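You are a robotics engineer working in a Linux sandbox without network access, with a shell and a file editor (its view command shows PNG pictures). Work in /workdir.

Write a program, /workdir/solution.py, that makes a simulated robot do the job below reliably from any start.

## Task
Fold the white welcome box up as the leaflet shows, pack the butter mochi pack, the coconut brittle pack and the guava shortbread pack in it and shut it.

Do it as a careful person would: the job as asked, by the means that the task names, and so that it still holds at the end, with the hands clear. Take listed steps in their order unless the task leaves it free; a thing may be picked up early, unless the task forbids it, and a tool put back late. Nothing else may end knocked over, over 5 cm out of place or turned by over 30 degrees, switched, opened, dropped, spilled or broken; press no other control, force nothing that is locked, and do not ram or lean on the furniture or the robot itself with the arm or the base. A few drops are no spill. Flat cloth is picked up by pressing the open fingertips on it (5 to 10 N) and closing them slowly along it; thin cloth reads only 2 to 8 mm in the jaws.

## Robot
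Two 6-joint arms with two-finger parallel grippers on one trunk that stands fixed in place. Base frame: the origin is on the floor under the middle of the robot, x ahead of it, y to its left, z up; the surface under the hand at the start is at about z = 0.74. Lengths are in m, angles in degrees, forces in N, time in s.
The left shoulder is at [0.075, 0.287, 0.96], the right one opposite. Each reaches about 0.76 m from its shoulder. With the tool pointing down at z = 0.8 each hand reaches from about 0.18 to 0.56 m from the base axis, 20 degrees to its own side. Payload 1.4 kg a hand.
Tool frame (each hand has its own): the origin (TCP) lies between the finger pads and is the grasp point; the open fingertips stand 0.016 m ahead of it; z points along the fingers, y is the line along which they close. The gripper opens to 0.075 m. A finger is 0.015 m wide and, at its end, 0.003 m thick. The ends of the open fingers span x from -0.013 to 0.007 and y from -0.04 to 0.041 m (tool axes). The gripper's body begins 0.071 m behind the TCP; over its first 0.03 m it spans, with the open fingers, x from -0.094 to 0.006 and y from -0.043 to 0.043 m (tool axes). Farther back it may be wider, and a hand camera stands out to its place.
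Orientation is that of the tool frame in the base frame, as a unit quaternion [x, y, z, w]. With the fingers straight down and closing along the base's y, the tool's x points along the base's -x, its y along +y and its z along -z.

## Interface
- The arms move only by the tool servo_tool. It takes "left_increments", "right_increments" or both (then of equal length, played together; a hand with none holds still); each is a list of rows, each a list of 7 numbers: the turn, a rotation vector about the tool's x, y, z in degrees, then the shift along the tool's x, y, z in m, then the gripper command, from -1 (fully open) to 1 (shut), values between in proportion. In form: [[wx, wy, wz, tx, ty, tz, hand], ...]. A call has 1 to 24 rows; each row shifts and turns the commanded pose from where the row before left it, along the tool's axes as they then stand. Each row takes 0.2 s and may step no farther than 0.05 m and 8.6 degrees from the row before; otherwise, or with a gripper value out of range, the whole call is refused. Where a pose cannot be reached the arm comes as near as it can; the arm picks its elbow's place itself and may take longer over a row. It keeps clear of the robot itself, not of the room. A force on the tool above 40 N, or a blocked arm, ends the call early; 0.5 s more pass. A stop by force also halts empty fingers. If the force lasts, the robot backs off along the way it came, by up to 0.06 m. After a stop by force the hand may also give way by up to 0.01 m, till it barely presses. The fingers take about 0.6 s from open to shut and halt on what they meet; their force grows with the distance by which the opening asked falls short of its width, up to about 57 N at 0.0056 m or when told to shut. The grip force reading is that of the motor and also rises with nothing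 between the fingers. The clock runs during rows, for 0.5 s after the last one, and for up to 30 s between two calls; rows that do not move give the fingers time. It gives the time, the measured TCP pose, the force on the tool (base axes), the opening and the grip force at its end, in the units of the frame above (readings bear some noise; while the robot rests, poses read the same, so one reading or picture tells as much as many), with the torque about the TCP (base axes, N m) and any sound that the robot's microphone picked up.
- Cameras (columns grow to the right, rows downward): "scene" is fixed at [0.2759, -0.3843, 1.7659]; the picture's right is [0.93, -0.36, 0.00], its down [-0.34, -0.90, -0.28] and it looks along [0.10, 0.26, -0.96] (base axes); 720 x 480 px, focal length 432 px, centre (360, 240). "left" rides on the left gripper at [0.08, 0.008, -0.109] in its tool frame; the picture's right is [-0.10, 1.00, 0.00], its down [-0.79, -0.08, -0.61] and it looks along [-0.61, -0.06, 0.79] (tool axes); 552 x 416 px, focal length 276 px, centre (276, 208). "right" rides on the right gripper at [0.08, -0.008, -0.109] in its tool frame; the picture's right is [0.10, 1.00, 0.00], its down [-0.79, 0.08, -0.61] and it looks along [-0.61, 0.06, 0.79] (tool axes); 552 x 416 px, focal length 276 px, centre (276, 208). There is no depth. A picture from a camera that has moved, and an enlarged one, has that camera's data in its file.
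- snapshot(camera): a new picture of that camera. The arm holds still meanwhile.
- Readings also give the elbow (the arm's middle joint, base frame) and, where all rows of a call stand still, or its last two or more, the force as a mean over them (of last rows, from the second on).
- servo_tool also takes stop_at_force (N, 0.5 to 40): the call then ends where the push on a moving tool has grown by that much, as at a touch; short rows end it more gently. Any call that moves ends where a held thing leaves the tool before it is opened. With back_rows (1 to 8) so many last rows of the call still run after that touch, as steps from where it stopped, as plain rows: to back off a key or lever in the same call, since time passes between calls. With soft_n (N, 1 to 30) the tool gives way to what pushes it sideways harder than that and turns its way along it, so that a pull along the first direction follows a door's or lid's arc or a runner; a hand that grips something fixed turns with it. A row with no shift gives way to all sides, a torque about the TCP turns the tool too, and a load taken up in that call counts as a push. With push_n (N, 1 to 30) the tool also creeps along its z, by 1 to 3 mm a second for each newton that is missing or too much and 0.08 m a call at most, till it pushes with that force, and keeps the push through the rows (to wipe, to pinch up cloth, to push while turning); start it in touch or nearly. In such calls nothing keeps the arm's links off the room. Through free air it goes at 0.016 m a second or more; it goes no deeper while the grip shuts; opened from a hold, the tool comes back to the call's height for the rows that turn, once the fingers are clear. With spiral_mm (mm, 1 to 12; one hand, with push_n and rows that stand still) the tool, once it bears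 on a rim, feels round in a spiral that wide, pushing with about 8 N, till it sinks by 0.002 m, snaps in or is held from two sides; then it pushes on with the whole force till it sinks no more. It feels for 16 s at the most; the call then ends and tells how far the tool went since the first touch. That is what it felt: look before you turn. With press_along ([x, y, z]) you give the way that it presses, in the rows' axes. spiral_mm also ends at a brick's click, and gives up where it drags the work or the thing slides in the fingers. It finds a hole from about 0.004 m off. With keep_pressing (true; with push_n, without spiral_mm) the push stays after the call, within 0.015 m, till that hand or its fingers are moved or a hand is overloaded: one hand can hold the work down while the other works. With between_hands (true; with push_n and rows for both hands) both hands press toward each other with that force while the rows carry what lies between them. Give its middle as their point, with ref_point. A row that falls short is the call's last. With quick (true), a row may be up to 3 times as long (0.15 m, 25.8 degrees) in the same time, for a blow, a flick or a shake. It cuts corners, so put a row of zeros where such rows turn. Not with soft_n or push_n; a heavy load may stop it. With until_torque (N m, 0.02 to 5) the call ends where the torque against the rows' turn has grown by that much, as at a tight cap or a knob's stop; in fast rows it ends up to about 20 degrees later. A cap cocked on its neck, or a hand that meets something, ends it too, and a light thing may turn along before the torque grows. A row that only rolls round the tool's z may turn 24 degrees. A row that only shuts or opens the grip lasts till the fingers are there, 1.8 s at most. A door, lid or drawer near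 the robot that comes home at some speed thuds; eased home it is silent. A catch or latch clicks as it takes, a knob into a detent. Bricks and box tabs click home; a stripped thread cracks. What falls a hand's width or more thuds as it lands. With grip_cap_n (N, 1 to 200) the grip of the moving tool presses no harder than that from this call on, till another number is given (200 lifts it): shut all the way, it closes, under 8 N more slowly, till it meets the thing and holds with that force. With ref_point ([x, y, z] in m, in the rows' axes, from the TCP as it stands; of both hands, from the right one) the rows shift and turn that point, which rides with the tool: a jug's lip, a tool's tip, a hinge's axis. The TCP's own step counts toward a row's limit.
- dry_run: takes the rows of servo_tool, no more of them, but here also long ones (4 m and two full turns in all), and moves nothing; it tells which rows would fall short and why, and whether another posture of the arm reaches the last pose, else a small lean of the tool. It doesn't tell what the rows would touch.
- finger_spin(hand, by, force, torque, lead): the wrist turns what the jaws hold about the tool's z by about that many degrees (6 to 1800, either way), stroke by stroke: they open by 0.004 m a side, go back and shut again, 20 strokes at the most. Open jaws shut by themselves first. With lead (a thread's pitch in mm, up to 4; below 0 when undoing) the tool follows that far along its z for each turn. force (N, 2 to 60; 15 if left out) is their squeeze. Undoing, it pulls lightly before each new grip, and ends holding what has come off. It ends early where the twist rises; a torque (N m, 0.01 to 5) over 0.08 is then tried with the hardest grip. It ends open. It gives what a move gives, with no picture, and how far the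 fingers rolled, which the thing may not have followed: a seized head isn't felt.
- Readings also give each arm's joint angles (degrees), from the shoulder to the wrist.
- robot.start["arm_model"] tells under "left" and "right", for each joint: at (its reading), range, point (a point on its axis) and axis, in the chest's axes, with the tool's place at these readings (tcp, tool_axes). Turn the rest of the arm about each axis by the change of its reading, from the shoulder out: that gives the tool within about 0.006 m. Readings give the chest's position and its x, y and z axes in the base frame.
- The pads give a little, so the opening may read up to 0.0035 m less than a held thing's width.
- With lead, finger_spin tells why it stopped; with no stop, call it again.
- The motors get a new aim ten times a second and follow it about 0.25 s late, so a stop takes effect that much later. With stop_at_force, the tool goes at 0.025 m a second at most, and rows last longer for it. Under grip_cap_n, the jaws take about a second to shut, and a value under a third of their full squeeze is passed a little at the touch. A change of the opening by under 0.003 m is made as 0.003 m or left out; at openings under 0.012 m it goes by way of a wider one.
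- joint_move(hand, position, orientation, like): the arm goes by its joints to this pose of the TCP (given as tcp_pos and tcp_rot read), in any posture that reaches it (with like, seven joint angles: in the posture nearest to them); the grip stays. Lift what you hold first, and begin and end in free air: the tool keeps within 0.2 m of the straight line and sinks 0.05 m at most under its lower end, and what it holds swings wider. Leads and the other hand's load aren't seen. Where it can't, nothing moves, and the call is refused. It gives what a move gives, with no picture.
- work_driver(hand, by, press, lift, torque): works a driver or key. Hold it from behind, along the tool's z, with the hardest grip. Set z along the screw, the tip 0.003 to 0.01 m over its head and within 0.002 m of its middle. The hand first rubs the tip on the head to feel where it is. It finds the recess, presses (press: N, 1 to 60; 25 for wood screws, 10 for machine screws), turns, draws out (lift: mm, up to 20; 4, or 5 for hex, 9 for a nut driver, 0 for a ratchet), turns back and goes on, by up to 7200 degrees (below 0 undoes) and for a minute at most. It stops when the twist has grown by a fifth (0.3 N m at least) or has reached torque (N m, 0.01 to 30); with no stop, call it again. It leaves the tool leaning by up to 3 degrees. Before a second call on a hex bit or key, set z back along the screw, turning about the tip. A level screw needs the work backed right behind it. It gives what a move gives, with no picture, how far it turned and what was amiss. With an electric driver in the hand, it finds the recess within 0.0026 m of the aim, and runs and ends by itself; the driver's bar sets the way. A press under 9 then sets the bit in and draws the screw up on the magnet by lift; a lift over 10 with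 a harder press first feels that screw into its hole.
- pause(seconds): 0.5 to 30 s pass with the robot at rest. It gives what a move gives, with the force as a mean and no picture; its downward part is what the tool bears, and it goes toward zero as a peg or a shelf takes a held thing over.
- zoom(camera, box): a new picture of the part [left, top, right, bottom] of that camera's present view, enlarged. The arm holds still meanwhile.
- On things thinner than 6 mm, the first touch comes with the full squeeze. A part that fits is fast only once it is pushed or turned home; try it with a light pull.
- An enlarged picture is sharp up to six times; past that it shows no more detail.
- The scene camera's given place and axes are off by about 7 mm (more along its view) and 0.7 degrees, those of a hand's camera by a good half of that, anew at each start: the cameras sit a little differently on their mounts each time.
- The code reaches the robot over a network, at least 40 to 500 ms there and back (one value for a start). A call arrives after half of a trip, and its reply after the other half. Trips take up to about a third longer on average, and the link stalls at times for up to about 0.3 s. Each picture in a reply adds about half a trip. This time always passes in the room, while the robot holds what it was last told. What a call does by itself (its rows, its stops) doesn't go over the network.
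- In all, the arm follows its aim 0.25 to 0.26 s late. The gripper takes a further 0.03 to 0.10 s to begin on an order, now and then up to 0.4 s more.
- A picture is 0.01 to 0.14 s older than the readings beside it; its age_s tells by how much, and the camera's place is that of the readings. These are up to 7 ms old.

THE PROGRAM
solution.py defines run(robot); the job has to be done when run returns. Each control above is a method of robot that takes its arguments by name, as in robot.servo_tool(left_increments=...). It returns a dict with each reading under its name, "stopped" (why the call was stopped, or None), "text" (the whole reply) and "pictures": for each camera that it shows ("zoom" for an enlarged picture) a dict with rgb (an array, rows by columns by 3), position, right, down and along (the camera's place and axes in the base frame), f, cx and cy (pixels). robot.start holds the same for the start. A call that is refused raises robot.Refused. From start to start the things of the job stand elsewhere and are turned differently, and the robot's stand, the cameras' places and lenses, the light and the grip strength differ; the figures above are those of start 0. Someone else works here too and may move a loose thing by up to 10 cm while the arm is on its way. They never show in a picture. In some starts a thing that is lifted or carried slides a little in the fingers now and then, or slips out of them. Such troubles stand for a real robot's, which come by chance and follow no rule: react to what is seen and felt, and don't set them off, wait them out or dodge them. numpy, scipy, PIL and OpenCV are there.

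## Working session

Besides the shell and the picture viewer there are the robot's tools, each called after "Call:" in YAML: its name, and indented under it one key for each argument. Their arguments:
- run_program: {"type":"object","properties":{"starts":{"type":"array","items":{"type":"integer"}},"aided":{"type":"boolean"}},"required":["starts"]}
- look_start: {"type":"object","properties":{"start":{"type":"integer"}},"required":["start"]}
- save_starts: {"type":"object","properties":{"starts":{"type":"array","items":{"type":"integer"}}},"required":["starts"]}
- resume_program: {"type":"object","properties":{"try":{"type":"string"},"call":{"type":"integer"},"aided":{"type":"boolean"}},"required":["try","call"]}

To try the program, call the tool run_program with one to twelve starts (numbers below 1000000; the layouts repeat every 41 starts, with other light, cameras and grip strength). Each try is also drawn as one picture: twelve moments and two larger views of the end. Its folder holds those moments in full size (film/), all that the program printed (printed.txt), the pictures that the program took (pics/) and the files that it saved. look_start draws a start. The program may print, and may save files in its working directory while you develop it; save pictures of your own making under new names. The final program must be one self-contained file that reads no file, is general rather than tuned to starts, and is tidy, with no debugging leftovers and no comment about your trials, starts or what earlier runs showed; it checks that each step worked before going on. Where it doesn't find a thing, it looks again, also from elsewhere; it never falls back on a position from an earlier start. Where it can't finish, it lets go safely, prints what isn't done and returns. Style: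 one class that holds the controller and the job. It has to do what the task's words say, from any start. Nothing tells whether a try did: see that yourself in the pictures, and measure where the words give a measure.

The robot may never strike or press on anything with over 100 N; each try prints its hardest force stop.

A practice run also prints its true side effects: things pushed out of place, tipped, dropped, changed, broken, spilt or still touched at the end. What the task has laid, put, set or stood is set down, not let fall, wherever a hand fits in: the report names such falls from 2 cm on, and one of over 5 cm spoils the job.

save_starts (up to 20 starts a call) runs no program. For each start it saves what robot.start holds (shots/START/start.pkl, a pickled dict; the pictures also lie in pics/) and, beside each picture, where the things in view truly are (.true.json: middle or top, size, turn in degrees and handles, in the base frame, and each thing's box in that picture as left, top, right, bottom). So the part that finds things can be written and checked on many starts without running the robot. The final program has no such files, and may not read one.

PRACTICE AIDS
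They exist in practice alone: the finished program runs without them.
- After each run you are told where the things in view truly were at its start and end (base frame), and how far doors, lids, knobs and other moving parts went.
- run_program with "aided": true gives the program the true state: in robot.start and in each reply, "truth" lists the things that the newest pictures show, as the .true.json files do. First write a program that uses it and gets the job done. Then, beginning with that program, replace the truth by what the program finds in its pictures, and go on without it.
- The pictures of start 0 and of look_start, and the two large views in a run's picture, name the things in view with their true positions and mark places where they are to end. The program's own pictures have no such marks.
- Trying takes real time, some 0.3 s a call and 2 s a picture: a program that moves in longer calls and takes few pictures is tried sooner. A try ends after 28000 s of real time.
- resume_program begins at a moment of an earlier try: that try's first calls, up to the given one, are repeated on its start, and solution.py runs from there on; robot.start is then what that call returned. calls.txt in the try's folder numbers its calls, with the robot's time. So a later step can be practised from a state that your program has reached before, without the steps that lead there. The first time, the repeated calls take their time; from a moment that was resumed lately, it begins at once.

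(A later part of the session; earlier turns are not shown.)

Call:
run_program:
  starts: [36,32,35,39,22,23,25,28]
  aided: true

```text
start 36: the program ran to its end; ended at 1025 s after 695 calls; force stops 11, the hardest at 44 N; side effects: none; picture: runs/114_start36/film.png
truly, at the start (base frame, m): white welcome box middle [0.381, -0.139, 0.741], turned -161.0 degrees; butter mochi pack middle [0.311, 0.163, 0.751], turned 85.0 degrees; white welcome box inside top [0.382, -0.141, 0.743], turned -161.0 degrees; coconut brittle pack middle [0.525, 0.12, 0.749], turned 156.0 degrees; guava shortbread pack middle [0.307, 0.078, 0.75], turned 114.0 degrees; white welcome box right front ear middle [0.238, -0.064, 0.741], turned to -0.0 degrees (shut 90.0, open 0.0); white welcome box inner wall middle [0.326, 0.022, 0.741], turned to 0.0 degrees (shut 90.0, open 0.0); white welcome box right side middle [0.277, -0.175, 0.741], turned to 0.0 degrees (shut 90.0, open 0.0); white welcome box wall top middle [0.335, -0.004, 0.741], turned to -0.0 degrees (shut 90.0, open 0.0); white welcome box front wall middle [0.344, -0.029, 0.741], turned to -0.0 degrees (shut 90.0, open 0.0); white welcome box left front ear middle [0.447, 0.008, 0.741], turned to -0.0 degrees (shut 90.0, open 0.0); white welcome box right back ear middle [0.314, -0.284, 0.741], turned to 0.0 degrees (shut 90.0, open 0.0); white welcome box back wall middle [0.419, -0.248, 0.741], turned to -0.0 degrees (shut 90.0, open 0.0); white welcome box left side middle [0.486, -0.103, 0.741], turned to 0.0 degrees (shut 90.0, open 0.0); white welcome box left back ear middle [0.523, -0.212, 0.741], turned to 0.0 degrees (shut 90.0, open 0.0); white welcome box leaflet middle [0.704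, 0.026, 0.873], turned -90.0 degrees
truly, at the end (base frame, m): white welcome box middle [0.433, -0.14, 0.742], turned -180.0 degrees; butter mochi pack middle [0.311, 0.163, 0.751], turned 85.0 degrees; white welcome box inside top [0.433, -0.142, 0.743], turned -180.0 degrees; guava shortbread pack middle [0.307, 0.078, 0.75], turned 114.0 degrees; white welcome box back wall middle [0.433, -0.256, 0.741], turned to -0.0 degrees (shut 90.0, open 0.0); white welcome box right back ear middle [0.323, -0.256, 0.743], turned to 0.1 degrees (shut 90.0, open 0.0); white welcome box right side middle [0.322, -0.14, 0.743], turned to 4.6 degrees (shut 90.0, open 0.0); white welcome box right lid wing middle [0.354, -0.37, 0.76], turned to 98.2 degrees (shut 90.0, open 0.0); white welcome box left back ear middle [0.542, -0.255, 0.751], turned to 0.1 degrees (shut 90.0, open 0.0); white welcome box lid middle [0.434, -0.366, 0.741], turned to -0.0 degrees (shut 90.0, open 0.0); white welcome box left side middle [0.542, -0.14, 0.751], turned to 23.5 degrees (shut 90.0, open 0.0); white welcome box left lid wing middle [0.533, -0.369, 0.748], turned to 20.9 degrees (shut 90.0, open 0.0); white welcome box front wall middle [0.433, -0.024, 0.742], turned to 0.1 degrees (shut 90.0, open 0.0); white welcome box right front ear middle [0.322, -0.023, 0.743], turned to 0.0 degrees (shut 90.0, open 0.0); white welcome box wall top middle [0.433, 0.003, 0.742], turned to 0.0 degrees (shut 90.0, open 0.0); white welcome box left front ear middle [0.541, -0.023, 0.751], turned to 0.1 degrees (shut 90.0, open 0.0)
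truly, parts that move: white welcome box right front ear turns from 90 (shut) to 0 (open) degrees: -0 at the start, -0 to -0 on the way, 0 at the end; white welcome box inner wall turns from 90 (shut) to 0 (open) degrees: 0 at the start, 0 to 0 on the way, 0 at the end; white welcome box right side turns from 90 (shut) to 0 (open) degrees: 0 at the start, 0 to 7.7 on the way, 4.6 at the end; white welcome box wall top turns from 90 (shut) to 0 (open) degrees: -0 at the start, -0 to -0 on the way, 0 at the end; white welcome box front wall turns from 90 (shut) to 0 (open) degrees: -0 at the start, -0 to 0.2 on the way, 0.1 at the end; white welcome box left front ear turns from 90 (shut) to 0 (open) degrees: -0 at the start, -0 to 0.1 on the way, 0.1 at the end; white welcome box right back ear turns from 90 (shut) to 0 (open) degrees: 0 at the start, 0 to 0.1 on the way, 0.1 at the end; white welcome box back wall turns from 90 (shut) to 0 (open) degrees: -0 at the start, -0.1 to 0.1 on the way, -0 at the end
get_bearings@39 wing@695
 [695] t1024 [0.433, -0.14] -180.0  llw=21 ls=24 lf=26 rlw=98 rs=5

start 32: the program ran to its end; ended at 619 s after 401 calls; force stops 0; side effects: none; picture: runs/114_start32/film.png
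truly, at the start (base frame, m): white welcome box middle [0.372, -0.23, 0.741], turned 171.0 degrees; butter mochi pack middle [0.335, 0.074, 0.751], turned 158.0 degrees; white welcome box inside top [0.372, -0.232, 0.743], turned 171.0 degrees; coconut brittle pack middle [0.538, 0.105, 0.749], turned -13.0 degrees; guava shortbread pack middle [0.438, 0.084, 0.75], turned -178.0 degrees; white welcome box right side middle [0.263, -0.213, 0.741], turned to 0.0 degrees (shut 90.0, open 0.0); white welcome box right front ear middle [0.281, -0.097, 0.741], turned to -0.0 degrees (shut 90.0, open 0.0); white welcome box front wall middle [0.39, -0.116, 0.741], turned to -0.0 degrees (shut 90.0, open 0.0); white welcome box wall top middle [0.395, -0.089, 0.741], turned to -0.0 degrees (shut 90.0, open 0.0); white welcome box inner wall middle [0.399, -0.062, 0.741], turned to 0.0 degrees (shut 90.0, open 0.0); white welcome box right back ear middle [0.245, -0.327, 0.741], turned to 0.0 degrees (shut 90.0, open 0.0); white welcome box back wall middle [0.354, -0.345, 0.741], turned to -0.0 degrees (shut 90.0, open 0.0); white welcome box left side middle [0.482, -0.248, 0.741], turned to 0.0 degrees (shut 90.0, open 0.0); white welcome box left front ear middle [0.5, -0.131, 0.741], turned to -0.0 degrees (shut 90.0, open 0.0); white welcome box left back ear middle [0.463, -0.361, 0.741], turned to 0.0 degrees (shut 90.0, open 0.0); white welcome box right lid wing middle [0.237, -0.441, 0.741], turned to 0.0 degrees (shut 90.0, open 0.0)
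truly, at the end (base frame, m): white welcome box middle [0.405, -0.229, 0.742], turned 178.0 degrees; butter mochi pack middle [0.335, 0.074, 0.751], turned 158.0 degrees; white welcome box inside top [0.405, -0.231, 0.743], turned 178.0 degrees; coconut brittle pack middle [0.538, 0.105, 0.749], turned -13.0 degrees; guava shortbread pack middle [0.438, 0.084, 0.75], turned -178.0 degrees; white welcome box right back ear middle [0.292, -0.34, 0.75], turned to 0.0 degrees (shut 90.0, open 0.0); white welcome box back wall middle [0.401, -0.345, 0.742], turned to 0.0 degrees (shut 90.0, open 0.0); white welcome box right side middle [0.296, -0.225, 0.751], turned to 21.9 degrees (shut 90.0, open 0.0); white welcome box left back ear middle [0.509, -0.348, 0.75], turned to 0.1 degrees (shut 90.0, open 0.0); white welcome box lid middle [0.397, -0.455, 0.742], turned to -0.0 degrees (shut 90.0, open 0.0); white welcome box right lid wing middle [0.296, -0.455, 0.743], turned to 5.3 degrees (shut 90.0, open 0.0); white welcome box left side middle [0.514, -0.233, 0.75], turned to 21.5 degrees (shut 90.0, open 0.0); white welcome box left lid wing middle [0.496, -0.462, 0.747], turned to 18.3 degrees (shut 90.0, open 0.0); white welcome box front wall middle [0.409, -0.113, 0.742], turned to 0.1 degrees (shut 90.0, open 0.0); white welcome box right front ear middle [0.3, -0.108, 0.75], turned to 0.0 degrees (shut 90.0, open 0.0); white welcome box wall top middle [0.41, -0.086, 0.742], turned to -0.0 degrees (shut 90.0, open 0.0)
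truly, parts that move: white welcome box right side turns from 90 (shut) to 0 (open) degrees: 0 at the start, 0 to 46.1 on the way, 21.9 at the end; white welcome box right front ear turns from 90 (shut) to 0 (open) degrees: -0 at the start, -0 to -0 on the way, 0 at the end; white welcome box front wall turns from 90 (shut) to 0 (open) degrees: -0 at the start, -0 to 0.1 on the way, 0.1 at the end; white welcome box wall top turns from 90 (shut) to 0 (open) degrees: -0 at the start, -0 to -0 on the way, -0 at the end; white welcome box inner wall turns from 90 (shut) to 0 (open) degrees: 0 at the start, 0 to 0 on the way, -0 at the end; white welcome box right back ear turns from 90 (shut) to 0 (open) degrees: 0 at the start, 0 to 0 on the way, 0 at the end; white welcome box back wall turns from 90 (shut) to 0 (open) degrees: -0 at the start, -0.1 to 0.1 on the way, 0 at the end; white welcome box left side turns from 90 (shut) to 0 (open) degrees: 0 at the start, 0 to 21.5 on the way, 21.5 at the end
get_bearings@48 wing@401
 [401] t619 [0.405, -0.229] 178.0  llw=18 ls=22 lf=24 rlw=5 rs=22

start 35: the program ran to its end; ended at 658 s after 416 calls; force stops 0; side effects: none; picture: runs/114_start35/film.png
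truly, at the start (base frame, m): white welcome box middle [0.483, -0.065, 0.741], turned 173.0 degrees; butter mochi pack middle [0.332, 0.226, 0.751], turned -15.0 degrees; white welcome box inside top [0.483, -0.067, 0.743], turned 173.0 degrees; coconut brittle pack middle [0.62, 0.198, 0.749], turned 4.0 degrees; guava shortbread pack middle [0.512, 0.217, 0.75], turned -58.0 degrees; white welcome box right side middle [0.373, -0.053, 0.741], turned to 0.0 degrees (shut 90.0, open 0.0); white welcome box right back ear middle [0.36, -0.167, 0.741], turned to 0.0 degrees (shut 90.0, open 0.0); white welcome box right front ear middle [0.387, 0.064, 0.741], turned to -0.0 degrees (shut 90.0, open 0.0); white welcome box back wall middle [0.47, -0.18, 0.741], turned to -0.0 degrees (shut 90.0, open 0.0); white welcome box right lid wing middle [0.357, -0.282, 0.741], turned to 0.0 degrees (shut 90.0, open 0.0); white welcome box front wall middle [0.497, 0.05, 0.741], turned to -0.0 degrees (shut 90.0, open 0.0); white welcome box lid middle [0.457, -0.29, 0.741], turned to 0.0 degrees (shut 90.0, open 0.0); white welcome box wall top middle [0.5, 0.077, 0.741], turned to -0.0 degrees (shut 90.0, open 0.0); white welcome box inner wall middle [0.503, 0.104, 0.741], turned to 0.0 degrees (shut 90.0, open 0.0); white welcome box left side middle [0.593, -0.078, 0.741], turned to 0.0 degrees (shut 90.0, open 0.0); white welcome box left back ear middle [0.58, -0.193, 0.741], turned to 0.0 degrees (shut 90.0, open 0.0)
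truly, at the end (base frame, m): white welcome box middle [0.403, -0.065, 0.741], turned 179.0 degrees; butter mochi pack middle [0.332, 0.226, 0.751], turned -15.0 degrees; white welcome box inside top [0.403, -0.067, 0.743], turned 179.0 degrees; coconut brittle pack middle [0.62, 0.198, 0.749], turned 4.0 degrees; guava shortbread pack middle [0.512, 0.217, 0.75], turned -58.0 degrees; white welcome box back wall middle [0.4, -0.181, 0.741], turned to -0.0 degrees (shut 90.0, open 0.0); white welcome box right back ear middle [0.29, -0.178, 0.745], turned to 0.0 degrees (shut 90.0, open 0.0); white welcome box right side middle [0.292, -0.063, 0.745], turned to 9.1 degrees (shut 90.0, open 0.0); white welcome box right lid wing middle [0.317, -0.293, 0.76], turned to 93.2 degrees (shut 90.0, open 0.0); white welcome box left back ear middle [0.51, -0.183, 0.749], turned to 0.1 degrees (shut 90.0, open 0.0); white welcome box lid middle [0.398, -0.292, 0.741], turned to -0.0 degrees (shut 90.0, open 0.0); white welcome box left side middle [0.512, -0.067, 0.749], turned to 17.6 degrees (shut 90.0, open 0.0); white welcome box left lid wing middle [0.498, -0.297, 0.749], turned to 22.3 degrees (shut 90.0, open 0.0); white welcome box front wall middle [0.405, 0.05, 0.742], turned to 0.3 degrees (shut 90.0, open 0.0); white welcome box right front ear middle [0.295, 0.054, 0.745], turned to 0.0 degrees (shut 90.0, open 0.0); white welcome box wall top middle [0.406, 0.078, 0.742], turned to -0.0 degrees (shut 90.0, open 0.0)
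truly, parts that move: white welcome box right side turns from 90 (shut) to 0 (open) degrees: 0 at the start, 0 to 28.6 on the way, 9.1 at the end; white welcome box right back ear turns from 90 (shut) to 0 (open) degrees: 0 at the start, 0 to 0.1 on the way, 0 at the end; white welcome box right front ear turns from 90 (shut) to 0 (open) degrees: -0 at the start, -0 to -0 on the way, 0 at the end; white welcome box back wall turns from 90 (shut) to 0 (open) degrees: -0 at the start, -0.1 to 0.1 on the way, -0 at the end; white welcome box right lid wing turns from 90 (shut) to 0 (open) degrees: 0 at the start, 0 to 162.2 on the way, 93.2 at the end; white welcome box front wall turns from 90 (shut) to 0 (open) degrees: -0 at the start, -0 to 0.3 on the way, 0.3 at the end; white welcome box lid turns from 90 (shut) to 0 (open) degrees: 0 at the start, -0.1 to 0.1 on the way, -0 at the end; white welcome box wall top turns from 90 (shut) to 0 (open) degrees: -0 at the start, -0 to -0 on the way, -0 at the end
get_bearings@47 wing@416
 [416] t658 [0.403, -0.065] 179.0  llw=22 ls=18 lf=26 rlw=93 rs=9

start 39: the program ran to its end; ended at 596 s after 369 calls; force stops 0; side effects: none; picture: runs/114_start39/film.png
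truly, at the start (base frame, m): white welcome box middle [0.416, -0.213, 0.741], turned 159.0 degrees; butter mochi pack middle [0.416, 0.111, 0.751], turned 86.0 degrees; white welcome box inside top [0.415, -0.214, 0.743], turned 159.0 degrees; coconut brittle pack middle [0.288, 0.004, 0.749], turned -131.0 degrees; guava shortbread pack middle [0.477, 0.033, 0.75], turned -90.0 degrees; white welcome box right side middle [0.313, -0.173, 0.741], turned to 0.0 degrees (shut 90.0, open 0.0); white welcome box right back ear middle [0.272, -0.281, 0.741], turned to 0.0 degrees (shut 90.0, open 0.0); white welcome box right front ear middle [0.354, -0.064, 0.741], turned to -0.0 degrees (shut 90.0, open 0.0); white welcome box back wall middle [0.375, -0.321, 0.741], turned to -0.0 degrees (shut 90.0, open 0.0); white welcome box front wall middle [0.457, -0.104, 0.741], turned to -0.0 degrees (shut 90.0, open 0.0); white welcome box wall top middle [0.467, -0.079, 0.741], turned to -0.0 degrees (shut 90.0, open 0.0); white welcome box left side middle [0.519, -0.252, 0.741], turned to 0.0 degrees (shut 90.0, open 0.0); white welcome box inner wall middle [0.476, -0.054, 0.741], turned to 0.0 degrees (shut 90.0, open 0.0); white welcome box left back ear middle [0.478, -0.359, 0.741], turned to 0.0 degrees (shut 90.0, open 0.0); white welcome box left front ear middle [0.561, -0.142, 0.741], turned to -0.0 degrees (shut 90.0, open 0.0); white welcome box right lid wing middle [0.24, -0.391, 0.741], turned to 0.0 degrees (shut 90.0, open 0.0)
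truly, at the end (base frame, m): white welcome box middle [0.394, -0.213, 0.742], turned 176.0 degrees; butter mochi pack middle [0.416, 0.111, 0.751], turned 86.0 degrees; white welcome box inside top [0.393, -0.215, 0.743], turned 176.0 degrees; coconut brittle pack middle [0.272, 0.014, 0.749], turned -130.0 degrees; guava shortbread pack middle [0.477, 0.035, 0.75], turned -92.0 degrees; white welcome box back wall middle [0.385, -0.328, 0.742], turned to 0.0 degrees (shut 90.0, open 0.0); white welcome box right back ear middle [0.275, -0.32, 0.746], turned to 0.1 degrees (shut 90.0, open 0.0); white welcome box right side middle [0.284, -0.205, 0.746], turned to 11.7 degrees (shut 90.0, open 0.0); white welcome box right lid wing middle [0.296, -0.436, 0.76], turned to 94.1 degrees (shut 90.0, open 0.0); white welcome box left back ear middle [0.493, -0.336, 0.751], turned to 0.1 degrees (shut 90.0, open 0.0); white welcome box lid middle [0.377, -0.439, 0.742], turned to -0.0 degrees (shut 90.0, open 0.0); white welcome box left side middle [0.502, -0.221, 0.751], turned to 23.0 degrees (shut 90.0, open 0.0); white welcome box left lid wing middle [0.477, -0.449, 0.745], turned to 11.4 degrees (shut 90.0, open 0.0); white welcome box front wall middle [0.402, -0.098, 0.742], turned to 0.1 degrees (shut 90.0, open 0.0); white welcome box right front ear middle [0.292, -0.088, 0.746], turned to 0.2 degrees (shut 90.0, open 0.0); white welcome box wall top middle [0.404, -0.07, 0.742], turned to 0.0 degrees (shut 90.0, open 0.0)
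truly, parts that move: white welcome box right side turns from 90 (shut) to 0 (open) degrees: 0 at the start, 0 to 11.7 on the way, 11.7 at the end; white welcome box right back ear turns from 90 (shut) to 0 (open) degrees: 0 at the start, 0 to 0.1 on the way, 0.1 at the end; white welcome box right front ear turns from 90 (shut) to 0 (open) degrees: -0 at the start, -0 to 1 on the way, 0.2 at the end; white welcome box back wall turns from 90 (shut) to 0 (open) degrees: -0 at the start, -0.1 to -0 on the way, 0 at the end; white welcome box front wall turns from 90 (shut) to 0 (open) degrees: -0 at the start, -0 to 0.2 on the way, 0.1 at the end; white welcome box wall top turns from 90 (shut) to 0 (open) degrees: -0 at the start, -0 to -0 on the way, 0 at the end; white welcome box left side turns from 90 (shut) to 0 (open) degrees: 0 at the start, 0 to 23 on the way, 23 at the end; white welcome box inner wall turns from 90 (shut) to 0 (open) degrees: 0 at the start, 0 to 0 on the way, 0 at the end
get_bearings@44 wing@369
 [369] t596 [0.394, -0.213] 176.0  llw=11 ls=23 lf=26 rlw=94 rs=12

start 22: the program ran to its end; ended at 819 s after 529 calls; force stops 11, the hardest at 45 N; side effects: none; picture: runs/114_start22/film.png
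truly, at the start (base frame, m): white welcome box middle [0.369, -0.179, 0.741], turned 158.0 degrees; butter mochi pack middle [0.285, 0.102, 0.751], turned 82.0 degrees; white welcome box inside top [0.368, -0.18, 0.743], turned 158.0 degrees; coconut brittle pack middle [0.504, 0.176, 0.749], turned -98.0 degrees; guava shortbread pack middle [0.516, 0.092, 0.75], turned -87.0 degrees; white welcome box right side middle [0.267, -0.136, 0.741], turned to 0.0 degrees (shut 90.0, open 0.0); white welcome box front wall middle [0.413, -0.072, 0.741], turned to -0.0 degrees (shut 90.0, open 0.0); white welcome box left side middle [0.471, -0.221, 0.741], turned to 0.0 degrees (shut 90.0, open 0.0); white welcome box back wall middle [0.325, -0.286, 0.741], turned to -0.0 degrees (shut 90.0, open 0.0); white welcome box wall top middle [0.424, -0.046, 0.741], turned to -0.0 degrees (shut 90.0, open 0.0); white welcome box right front ear middle [0.312, -0.028, 0.741], turned to -0.0 degrees (shut 90.0, open 0.0); white welcome box right back ear middle [0.223, -0.243, 0.741], turned to 0.0 degrees (shut 90.0, open 0.0); white welcome box left front ear middle [0.516, -0.112, 0.741], turned to -0.0 degrees (shut 90.0, open 0.0); white welcome box inner wall middle [0.434, -0.021, 0.741], turned to 0.0 degrees (shut 90.0, open 0.0); white welcome box left back ear middle [0.427, -0.327, 0.741], turned to 0.0 degrees (shut 90.0, open 0.0); white welcome box lid middle [0.283, -0.388, 0.741], turned to 0.0 degrees (shut 90.0, open 0.0)
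truly, at the end (base frame, m): white welcome box middle [0.427, -0.183, 0.742], turned 170.0 degrees; butter mochi pack middle [0.285, 0.102, 0.751], turned 82.0 degrees; white welcome box inside top [0.427, -0.185, 0.743], turned 170.0 degrees; coconut brittle pack middle [0.504, 0.176, 0.749], turned -98.0 degrees; guava shortbread pack middle [0.516, 0.092, 0.75], turned -87.0 degrees; white welcome box back wall middle [0.408, -0.297, 0.741], turned to -0.0 degrees (shut 90.0, open 0.0); white welcome box right back ear middle [0.299, -0.278, 0.743], turned to 0.1 degrees (shut 90.0, open 0.0); white welcome box right side middle [0.318, -0.165, 0.743], turned to 3.5 degrees (shut 90.0, open 0.0); white welcome box left back ear middle [0.515, -0.315, 0.75], turned to 0.1 degrees (shut 90.0, open 0.0); white welcome box lid middle [0.389, -0.406, 0.741], turned to 0.0 degrees (shut 90.0, open 0.0); white welcome box right lid wing middle [0.289, -0.392, 0.743], turned to 3.4 degrees (shut 90.0, open 0.0); white welcome box left side middle [0.535, -0.202, 0.75], turned to 19.7 degrees (shut 90.0, open 0.0); white welcome box left lid wing middle [0.486, -0.426, 0.75], turned to 26.0 degrees (shut 90.0, open 0.0); white welcome box front wall middle [0.447, -0.069, 0.742], turned to 0.1 degrees (shut 90.0, open 0.0); white welcome box right front ear middle [0.338, -0.049, 0.743], turned to 0.0 degrees (shut 90.0, open 0.0); white welcome box wall top middle [0.451, -0.042, 0.742], turned to -0.0 degrees (shut 90.0, open 0.0)
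truly, parts that move: white welcome box right side turns from 90 (shut) to 0 (open) degrees: 0 at the start, 0 to 8.9 on the way, 3.5 at the end; white welcome box front wall turns from 90 (shut) to 0 (open) degrees: -0 at the start, -0 to 0.1 on the way, 0.1 at the end; white welcome box left side turns from 90 (shut) to 0 (open) degrees: 0 at the start, 0 to 19.7 on the way, 19.7 at the end; white welcome box back wall turns from 90 (shut) to 0 (open) degrees: -0 at the start, -0.1 to 0.1 on the way, -0 at the end; white welcome box wall top turns from 90 (shut) to 0 (open) degrees: -0 at the start, -0 to -0 on the way, -0 at the end; white welcome box right front ear turns from 90 (shut) to 0 (open) degrees: -0 at the start, -0 to -0 on the way, 0 at the end; white welcome box right back ear turns from 90 (shut) to 0 (open) degrees: 0 at the start, 0 to 0.1 on the way, 0.1 at the end; white welcome box left front ear turns from 90 (shut) to 0 (open) degrees: -0 at the start, -0 to 0.8 on the way, 0 at the end
get_bearings@54 wing@529
 [529] t819 [0.427, -0.183] 170.0  llw=26 ls=20 lf=27 rlw=3 rs=4

start 23: the program ran to its end; ended at 586 s after 365 calls; force stops 0; side effects: none; picture: runs/114_start23/film.png
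truly, at the start (base frame, m): white welcome box middle [0.451, -0.177, 0.741], turned 161.0 degrees; butter mochi pack middle [0.471, 0.194, 0.751], turned -88.0 degrees; white welcome box inside top [0.451, -0.179, 0.743], turned 161.0 degrees; coconut brittle pack middle [0.605, 0.181, 0.749], turned 66.0 degrees; guava shortbread pack middle [0.415, 0.12, 0.75], turned -81.0 degrees; white welcome box right side middle [0.347, -0.141, 0.741], turned to 0.0 degrees (shut 90.0, open 0.0); white welcome box right front ear middle [0.386, -0.03, 0.741], turned to -0.0 degrees (shut 90.0, open 0.0); white welcome box right back ear middle [0.309, -0.249, 0.741], turned to 0.0 degrees (shut 90.0, open 0.0); white welcome box front wall middle [0.49, -0.068, 0.741], turned to -0.0 degrees (shut 90.0, open 0.0); white welcome box back wall middle [0.413, -0.287, 0.741], turned to -0.0 degrees (shut 90.0, open 0.0); white welcome box wall top middle [0.499, -0.042, 0.741], turned to -0.0 degrees (shut 90.0, open 0.0); white welcome box inner wall middle [0.508, -0.017, 0.741], turned to -0.0 degrees (shut 90.0, open 0.0); white welcome box right lid wing middle [0.28, -0.36, 0.741], turned to 0.0 degrees (shut 90.0, open 0.0); white welcome box left side middle [0.555, -0.214, 0.741], turned to 0.0 degrees (shut 90.0, open 0.0); white welcome box lid middle [0.376, -0.391, 0.741], turned to 0.0 degrees (shut 90.0, open 0.0); white welcome box left front ear middle [0.594, -0.103, 0.741], turned to -0.0 degrees (shut 90.0, open 0.0)
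truly, at the end (base frame, m): white welcome box middle [0.383, -0.178, 0.742], turned 179.0 degrees; butter mochi pack middle [0.471, 0.194, 0.751], turned -88.0 degrees; white welcome box inside top [0.383, -0.18, 0.743], turned 179.0 degrees; coconut brittle pack middle [0.605, 0.181, 0.749], turned 66.0 degrees; guava shortbread pack middle [0.415, 0.12, 0.75], turned -81.0 degrees; white welcome box back wall middle [0.38, -0.294, 0.741], turned to -0.0 degrees (shut 90.0, open 0.0); white welcome box right back ear middle [0.271, -0.291, 0.748], turned to 0.1 degrees (shut 90.0, open 0.0); white welcome box right side middle [0.273, -0.176, 0.748], turned to 15.6 degrees (shut 90.0, open 0.0); white welcome box right lid wing middle [0.297, -0.406, 0.76], turned to 95.2 degrees (shut 90.0, open 0.0); white welcome box left back ear middle [0.49, -0.296, 0.746], turned to 0.1 degrees (shut 90.0, open 0.0); white welcome box lid middle [0.378, -0.405, 0.741], turned to 0.0 degrees (shut 90.0, open 0.0); white welcome box left side middle [0.493, -0.181, 0.746], turned to 11.8 degrees (shut 90.0, open 0.0); white welcome box left lid wing middle [0.478, -0.41, 0.747], turned to 17.7 degrees (shut 90.0, open 0.0); white welcome box front wall middle [0.385, -0.063, 0.742], turned to 0.2 degrees (shut 90.0, open 0.0); white welcome box right front ear middle [0.275, -0.059, 0.748], turned to 0.1 degrees (shut 90.0, open 0.0); white welcome box wall top middle [0.386, -0.035, 0.742], turned to -0.0 degrees (shut 90.0, open 0.0)
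truly, parts that move: white welcome box right side turns from 90 (shut) to 0 (open) degrees: 0 at the start, 0 to 41.8 on the way, 15.6 at the end; white welcome box right front ear turns from 90 (shut) to 0 (open) degrees: -0 at the start, -0 to 0.1 on the way, 0.1 at the end; white welcome box right back ear turns from 90 (shut) to 0 (open) degrees: 0 at the start, 0 to 0.2 on the way, 0.1 at the end; white welcome box front wall turns from 90 (shut) to 0 (open) degrees: -0 at the start, -0 to 0.3 on the way, 0.2 at the end; white welcome box back wall turns from 90 (shut) to 0 (open) degrees: -0 at the start, -0.1 to -0 on the way, -0 at the end; white welcome box wall top turns from 90 (shut) to 0 (open) degrees: -0 at the start, -0 to -0 on the way, -0 at the end; white welcome box inner wall turns from 90 (shut) to 0 (open) degrees: -0 at the start, -0 to -0 on the way, -0 at the end; white welcome box right lid wing turns from 90 (shut) to 0 (open) degrees: 0 at the start, 0 to 165.7 on the way, 95.2 at the end
get_bearings@42 wing@365
 [365] t586 [0.383, -0.178] 179.0  llw=18 ls=12 lf=24 rlw=95 rs=16

start 25: the program ran to its end; ended at 620 s after 357 calls; force stops 2, the hardest at 40 N; side effects: none; picture: runs/114_start25/film.png
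truly, at the start (base frame, m): white welcome box middle [0.407, -0.158, 0.741], turned 168.0 degrees; butter mochi pack middle [0.466, 0.178, 0.751], turned 77.0 degrees; white welcome box inside top [0.407, -0.16, 0.743], turned 168.0 degrees; coconut brittle pack middle [0.356, 0.09, 0.749], turned -106.0 degrees; guava shortbread pack middle [0.542, 0.084, 0.75], turned -90.0 degrees; white welcome box right side middle [0.299, -0.136, 0.741], turned to 0.0 degrees (shut 90.0, open 0.0); white welcome box right front ear middle [0.323, -0.021, 0.741], turned to -0.0 degrees (shut 90.0, open 0.0); white welcome box front wall middle [0.431, -0.045, 0.741], turned to -0.0 degrees (shut 90.0, open 0.0); white welcome box wall top middle [0.437, -0.018, 0.741], turned to -0.0 degrees (shut 90.0, open 0.0); white welcome box right back ear middle [0.276, -0.249, 0.741], turned to 0.0 degrees (shut 90.0, open 0.0); white welcome box inner wall middle [0.442, 0.008, 0.741], turned to 0.0 degrees (shut 90.0, open 0.0); white welcome box back wall middle [0.384, -0.272, 0.741], turned to -0.0 degrees (shut 90.0, open 0.0); white welcome box left side middle [0.516, -0.181, 0.741], turned to 0.0 degrees (shut 90.0, open 0.0); white welcome box left front ear middle [0.54, -0.066, 0.741], turned to -0.0 degrees (shut 90.0, open 0.0); white welcome box left back ear middle [0.492, -0.294, 0.741], turned to 0.0 degrees (shut 90.0, open 0.0); white welcome box right lid wing middle [0.262, -0.362, 0.741], turned to 0.0 degrees (shut 90.0, open 0.0)
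truly, at the end (base frame, m): white welcome box middle [0.411, -0.161, 0.742], turned 177.0 degrees; butter mochi pack middle [0.466, 0.178, 0.751], turned 77.0 degrees; white welcome box inside top [0.411, -0.162, 0.743], turned 177.0 degrees; coconut brittle pack middle [0.356, 0.101, 0.749], turned -94.0 degrees; guava shortbread pack middle [0.543, 0.085, 0.75], turned -91.0 degrees; white welcome box back wall middle [0.405, -0.276, 0.741], turned to -0.0 degrees (shut 90.0, open 0.0); white welcome box right back ear middle [0.295, -0.27, 0.745], turned to 0.0 degrees (shut 90.0, open 0.0); white welcome box right side middle [0.3, -0.155, 0.745], turned to 8.6 degrees (shut 90.0, open 0.0); white welcome box left back ear middle [0.515, -0.281, 0.747], turned to 0.1 degrees (shut 90.0, open 0.0); white welcome box lid middle [0.4, -0.387, 0.741], turned to 0.0 degrees (shut 90.0, open 0.0); white welcome box right lid wing middle [0.299, -0.385, 0.742], turned to 0.1 degrees (shut 90.0, open 0.0); white welcome box left side middle [0.521, -0.166, 0.747], turned to 13.1 degrees (shut 90.0, open 0.0); white welcome box left lid wing middle [0.498, -0.395, 0.75], turned to 26.9 degrees (shut 90.0, open 0.0); white welcome box front wall middle [0.416, -0.045, 0.742], turned to 0.1 degrees (shut 90.0, open 0.0); white welcome box right front ear middle [0.306, -0.038, 0.745], turned to 0.0 degrees (shut 90.0, open 0.0); white welcome box wall top middle [0.418, -0.018, 0.742], turned to 0.0 degrees (shut 90.0, open 0.0)
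truly, parts that move: white welcome box right side turns from 90 (shut) to 0 (open) degrees: 0 at the start, 0 to 8.6 on the way, 8.6 at the end; white welcome box right front ear turns from 90 (shut) to 0 (open) degrees: -0 at the start, -0 to -0 on the way, 0 at the end; white welcome box front wall turns from 90 (shut) to 0 (open) degrees: -0 at the start, -0 to 0.2 on the way, 0.1 at the end; white welcome box wall top turns from 90 (shut) to 0 (open) degrees: -0 at the start, -0 to 0.1 on the way, 0 at the end; white welcome box right back ear turns from 90 (shut) to 0 (open) degrees: 0 at the start, 0 to 0 on the way, 0 at the end; white welcome box inner wall turns from 90 (shut) to 0 (open) degrees: 0 at the start, 0 to 0 on the way, 0 at the end; white welcome box back wall turns from 90 (shut) to 0 (open) degrees: -0 at the start, -0.1 to -0 on the way, -0 at the end; white welcome box left side turns from 90 (shut) to 0 (open) degrees: 0 at the start, 0 to 13.1 on the way, 13.1 at the end
get_bearings@43 wing@357
 [357] t620 [0.411, -0.161] 177.0  llw=27 ls=13 lf=24 rs=9

start 28: the program ran to its end; ended at 808 s after 427 calls; force stops 0; side effects: none; picture: runs/114_start28/film.png
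truly, at the start (base frame, m): white welcome box middle [0.386, -0.235, 0.741], turned 177.0 degrees; butter mochi pack middle [0.307, 0.04, 0.751], turned 169.0 degrees; white welcome box inside top [0.386, -0.237, 0.743], turned 177.0 degrees; coconut brittle pack middle [0.519, 0.142, 0.749], turned -83.0 degrees; guava shortbread pack middle [0.451, 0.037, 0.75], turned -103.0 degrees; white welcome box right side middle [0.275, -0.23, 0.741], turned to 0.0 degrees (shut 90.0, open 0.0); white welcome box right front ear middle [0.281, -0.113, 0.741], turned to -0.0 degrees (shut 90.0, open 0.0); white welcome box front wall middle [0.391, -0.119, 0.741], turned to -0.0 degrees (shut 90.0, open 0.0); white welcome box wall top middle [0.392, -0.092, 0.741], turned to -0.0 degrees (shut 90.0, open 0.0); white welcome box inner wall middle [0.394, -0.065, 0.741], turned to 0.0 degrees (shut 90.0, open 0.0); white welcome box right back ear middle [0.27, -0.345, 0.741], turned to 0.0 degrees (shut 90.0, open 0.0); white welcome box back wall middle [0.38, -0.351, 0.741], turned to -0.0 degrees (shut 90.0, open 0.0); white welcome box left side middle [0.496, -0.24, 0.741], turned to 0.0 degrees (shut 90.0, open 0.0); white welcome box left front ear middle [0.502, -0.123, 0.741], turned to -0.0 degrees (shut 90.0, open 0.0); white welcome box left back ear middle [0.491, -0.355, 0.741], turned to 0.0 degrees (shut 90.0, open 0.0); white welcome box right lid wing middle [0.274, -0.46, 0.741], turned to 0.0 degrees (shut 90.0, open 0.0)
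truly, at the end (base frame, m): white welcome box middle [0.402, -0.236, 0.742], turned -180.0 degrees; butter mochi pack middle [0.307, 0.04, 0.751], turned 169.0 degrees; white welcome box inside top [0.403, -0.238, 0.743], turned -180.0 degrees; guava shortbread pack middle [0.451, 0.037, 0.75], turned -103.0 degrees; white welcome box back wall middle [0.403, -0.352, 0.742], turned to 0.0 degrees (shut 90.0, open 0.0); white welcome box right back ear middle [0.293, -0.352, 0.747], turned to 0.2 degrees (shut 90.0, open 0.0); white welcome box right side middle [0.293, -0.236, 0.747], turned to 14.1 degrees (shut 90.0, open 0.0); white welcome box right lid wing middle [0.324, -0.466, 0.76], turned to 97.5 degrees (shut 90.0, open 0.0); white welcome box left back ear middle [0.512, -0.351, 0.75], turned to 0.1 degrees (shut 90.0, open 0.0); white welcome box lid middle [0.403, -0.462, 0.742], turned to -0.0 degrees (shut 90.0, open 0.0); white welcome box left side middle [0.512, -0.235, 0.75], turned to 19.8 degrees (shut 90.0, open 0.0); white welcome box left lid wing middle [0.503, -0.465, 0.748], turned to 18.9 degrees (shut 90.0, open 0.0); white welcome box front wall middle [0.402, -0.12, 0.742], turned to 0.1 degrees (shut 90.0, open 0.0); white welcome box right front ear middle [0.292, -0.119, 0.747], turned to 0.0 degrees (shut 90.0, open 0.0); white welcome box wall top middle [0.402, -0.093, 0.742], turned to -0.0 degrees (shut 90.0, open 0.0); white welcome box lid flap middle [0.404, -0.567, 0.749], turned to 22.7 degrees (shut 90.0, open 0.0)
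truly, parts that move: white welcome box right side turns from 90 (shut) to 0 (open) degrees: 0 at the start, 0 to 14.1 on the way, 14.1 at the end; white welcome box right front ear turns from 90 (shut) to 0 (open) degrees: -0 at the start, -0 to -0 on the way, 0 at the end; white welcome box front wall turns from 90 (shut) to 0 (open) degrees: -0 at the start, -0 to 0.1 on the way, 0.1 at the end; white welcome box wall top turns from 90 (shut) to 0 (open) degrees: -0 at the start, -0 to -0 on the way, -0 at the end; white welcome box inner wall turns from 90 (shut) to 0 (open) degrees: 0 at the start, 0 to 0 on the way, -0 at the end; white welcome box right back ear turns from 90 (shut) to 0 (open) degrees: 0 at the start, 0 to 0.2 on the way, 0.2 at the end; white welcome box back wall turns from 90 (shut) to 0 (open) degrees: -0 at the start, -0.1 to 0.1 on the way, 0 at the end; white welcome box left side turns from 90 (shut) to 0 (open) degrees: 0 at the start, 0 to 19.9 on the way, 19.8 at the end
get_bearings@48 wing@427
 [427] t808 [0.402, -0.236] -180.0  llw=19 ls=20 lf=23 rlw=98 rs=14
```

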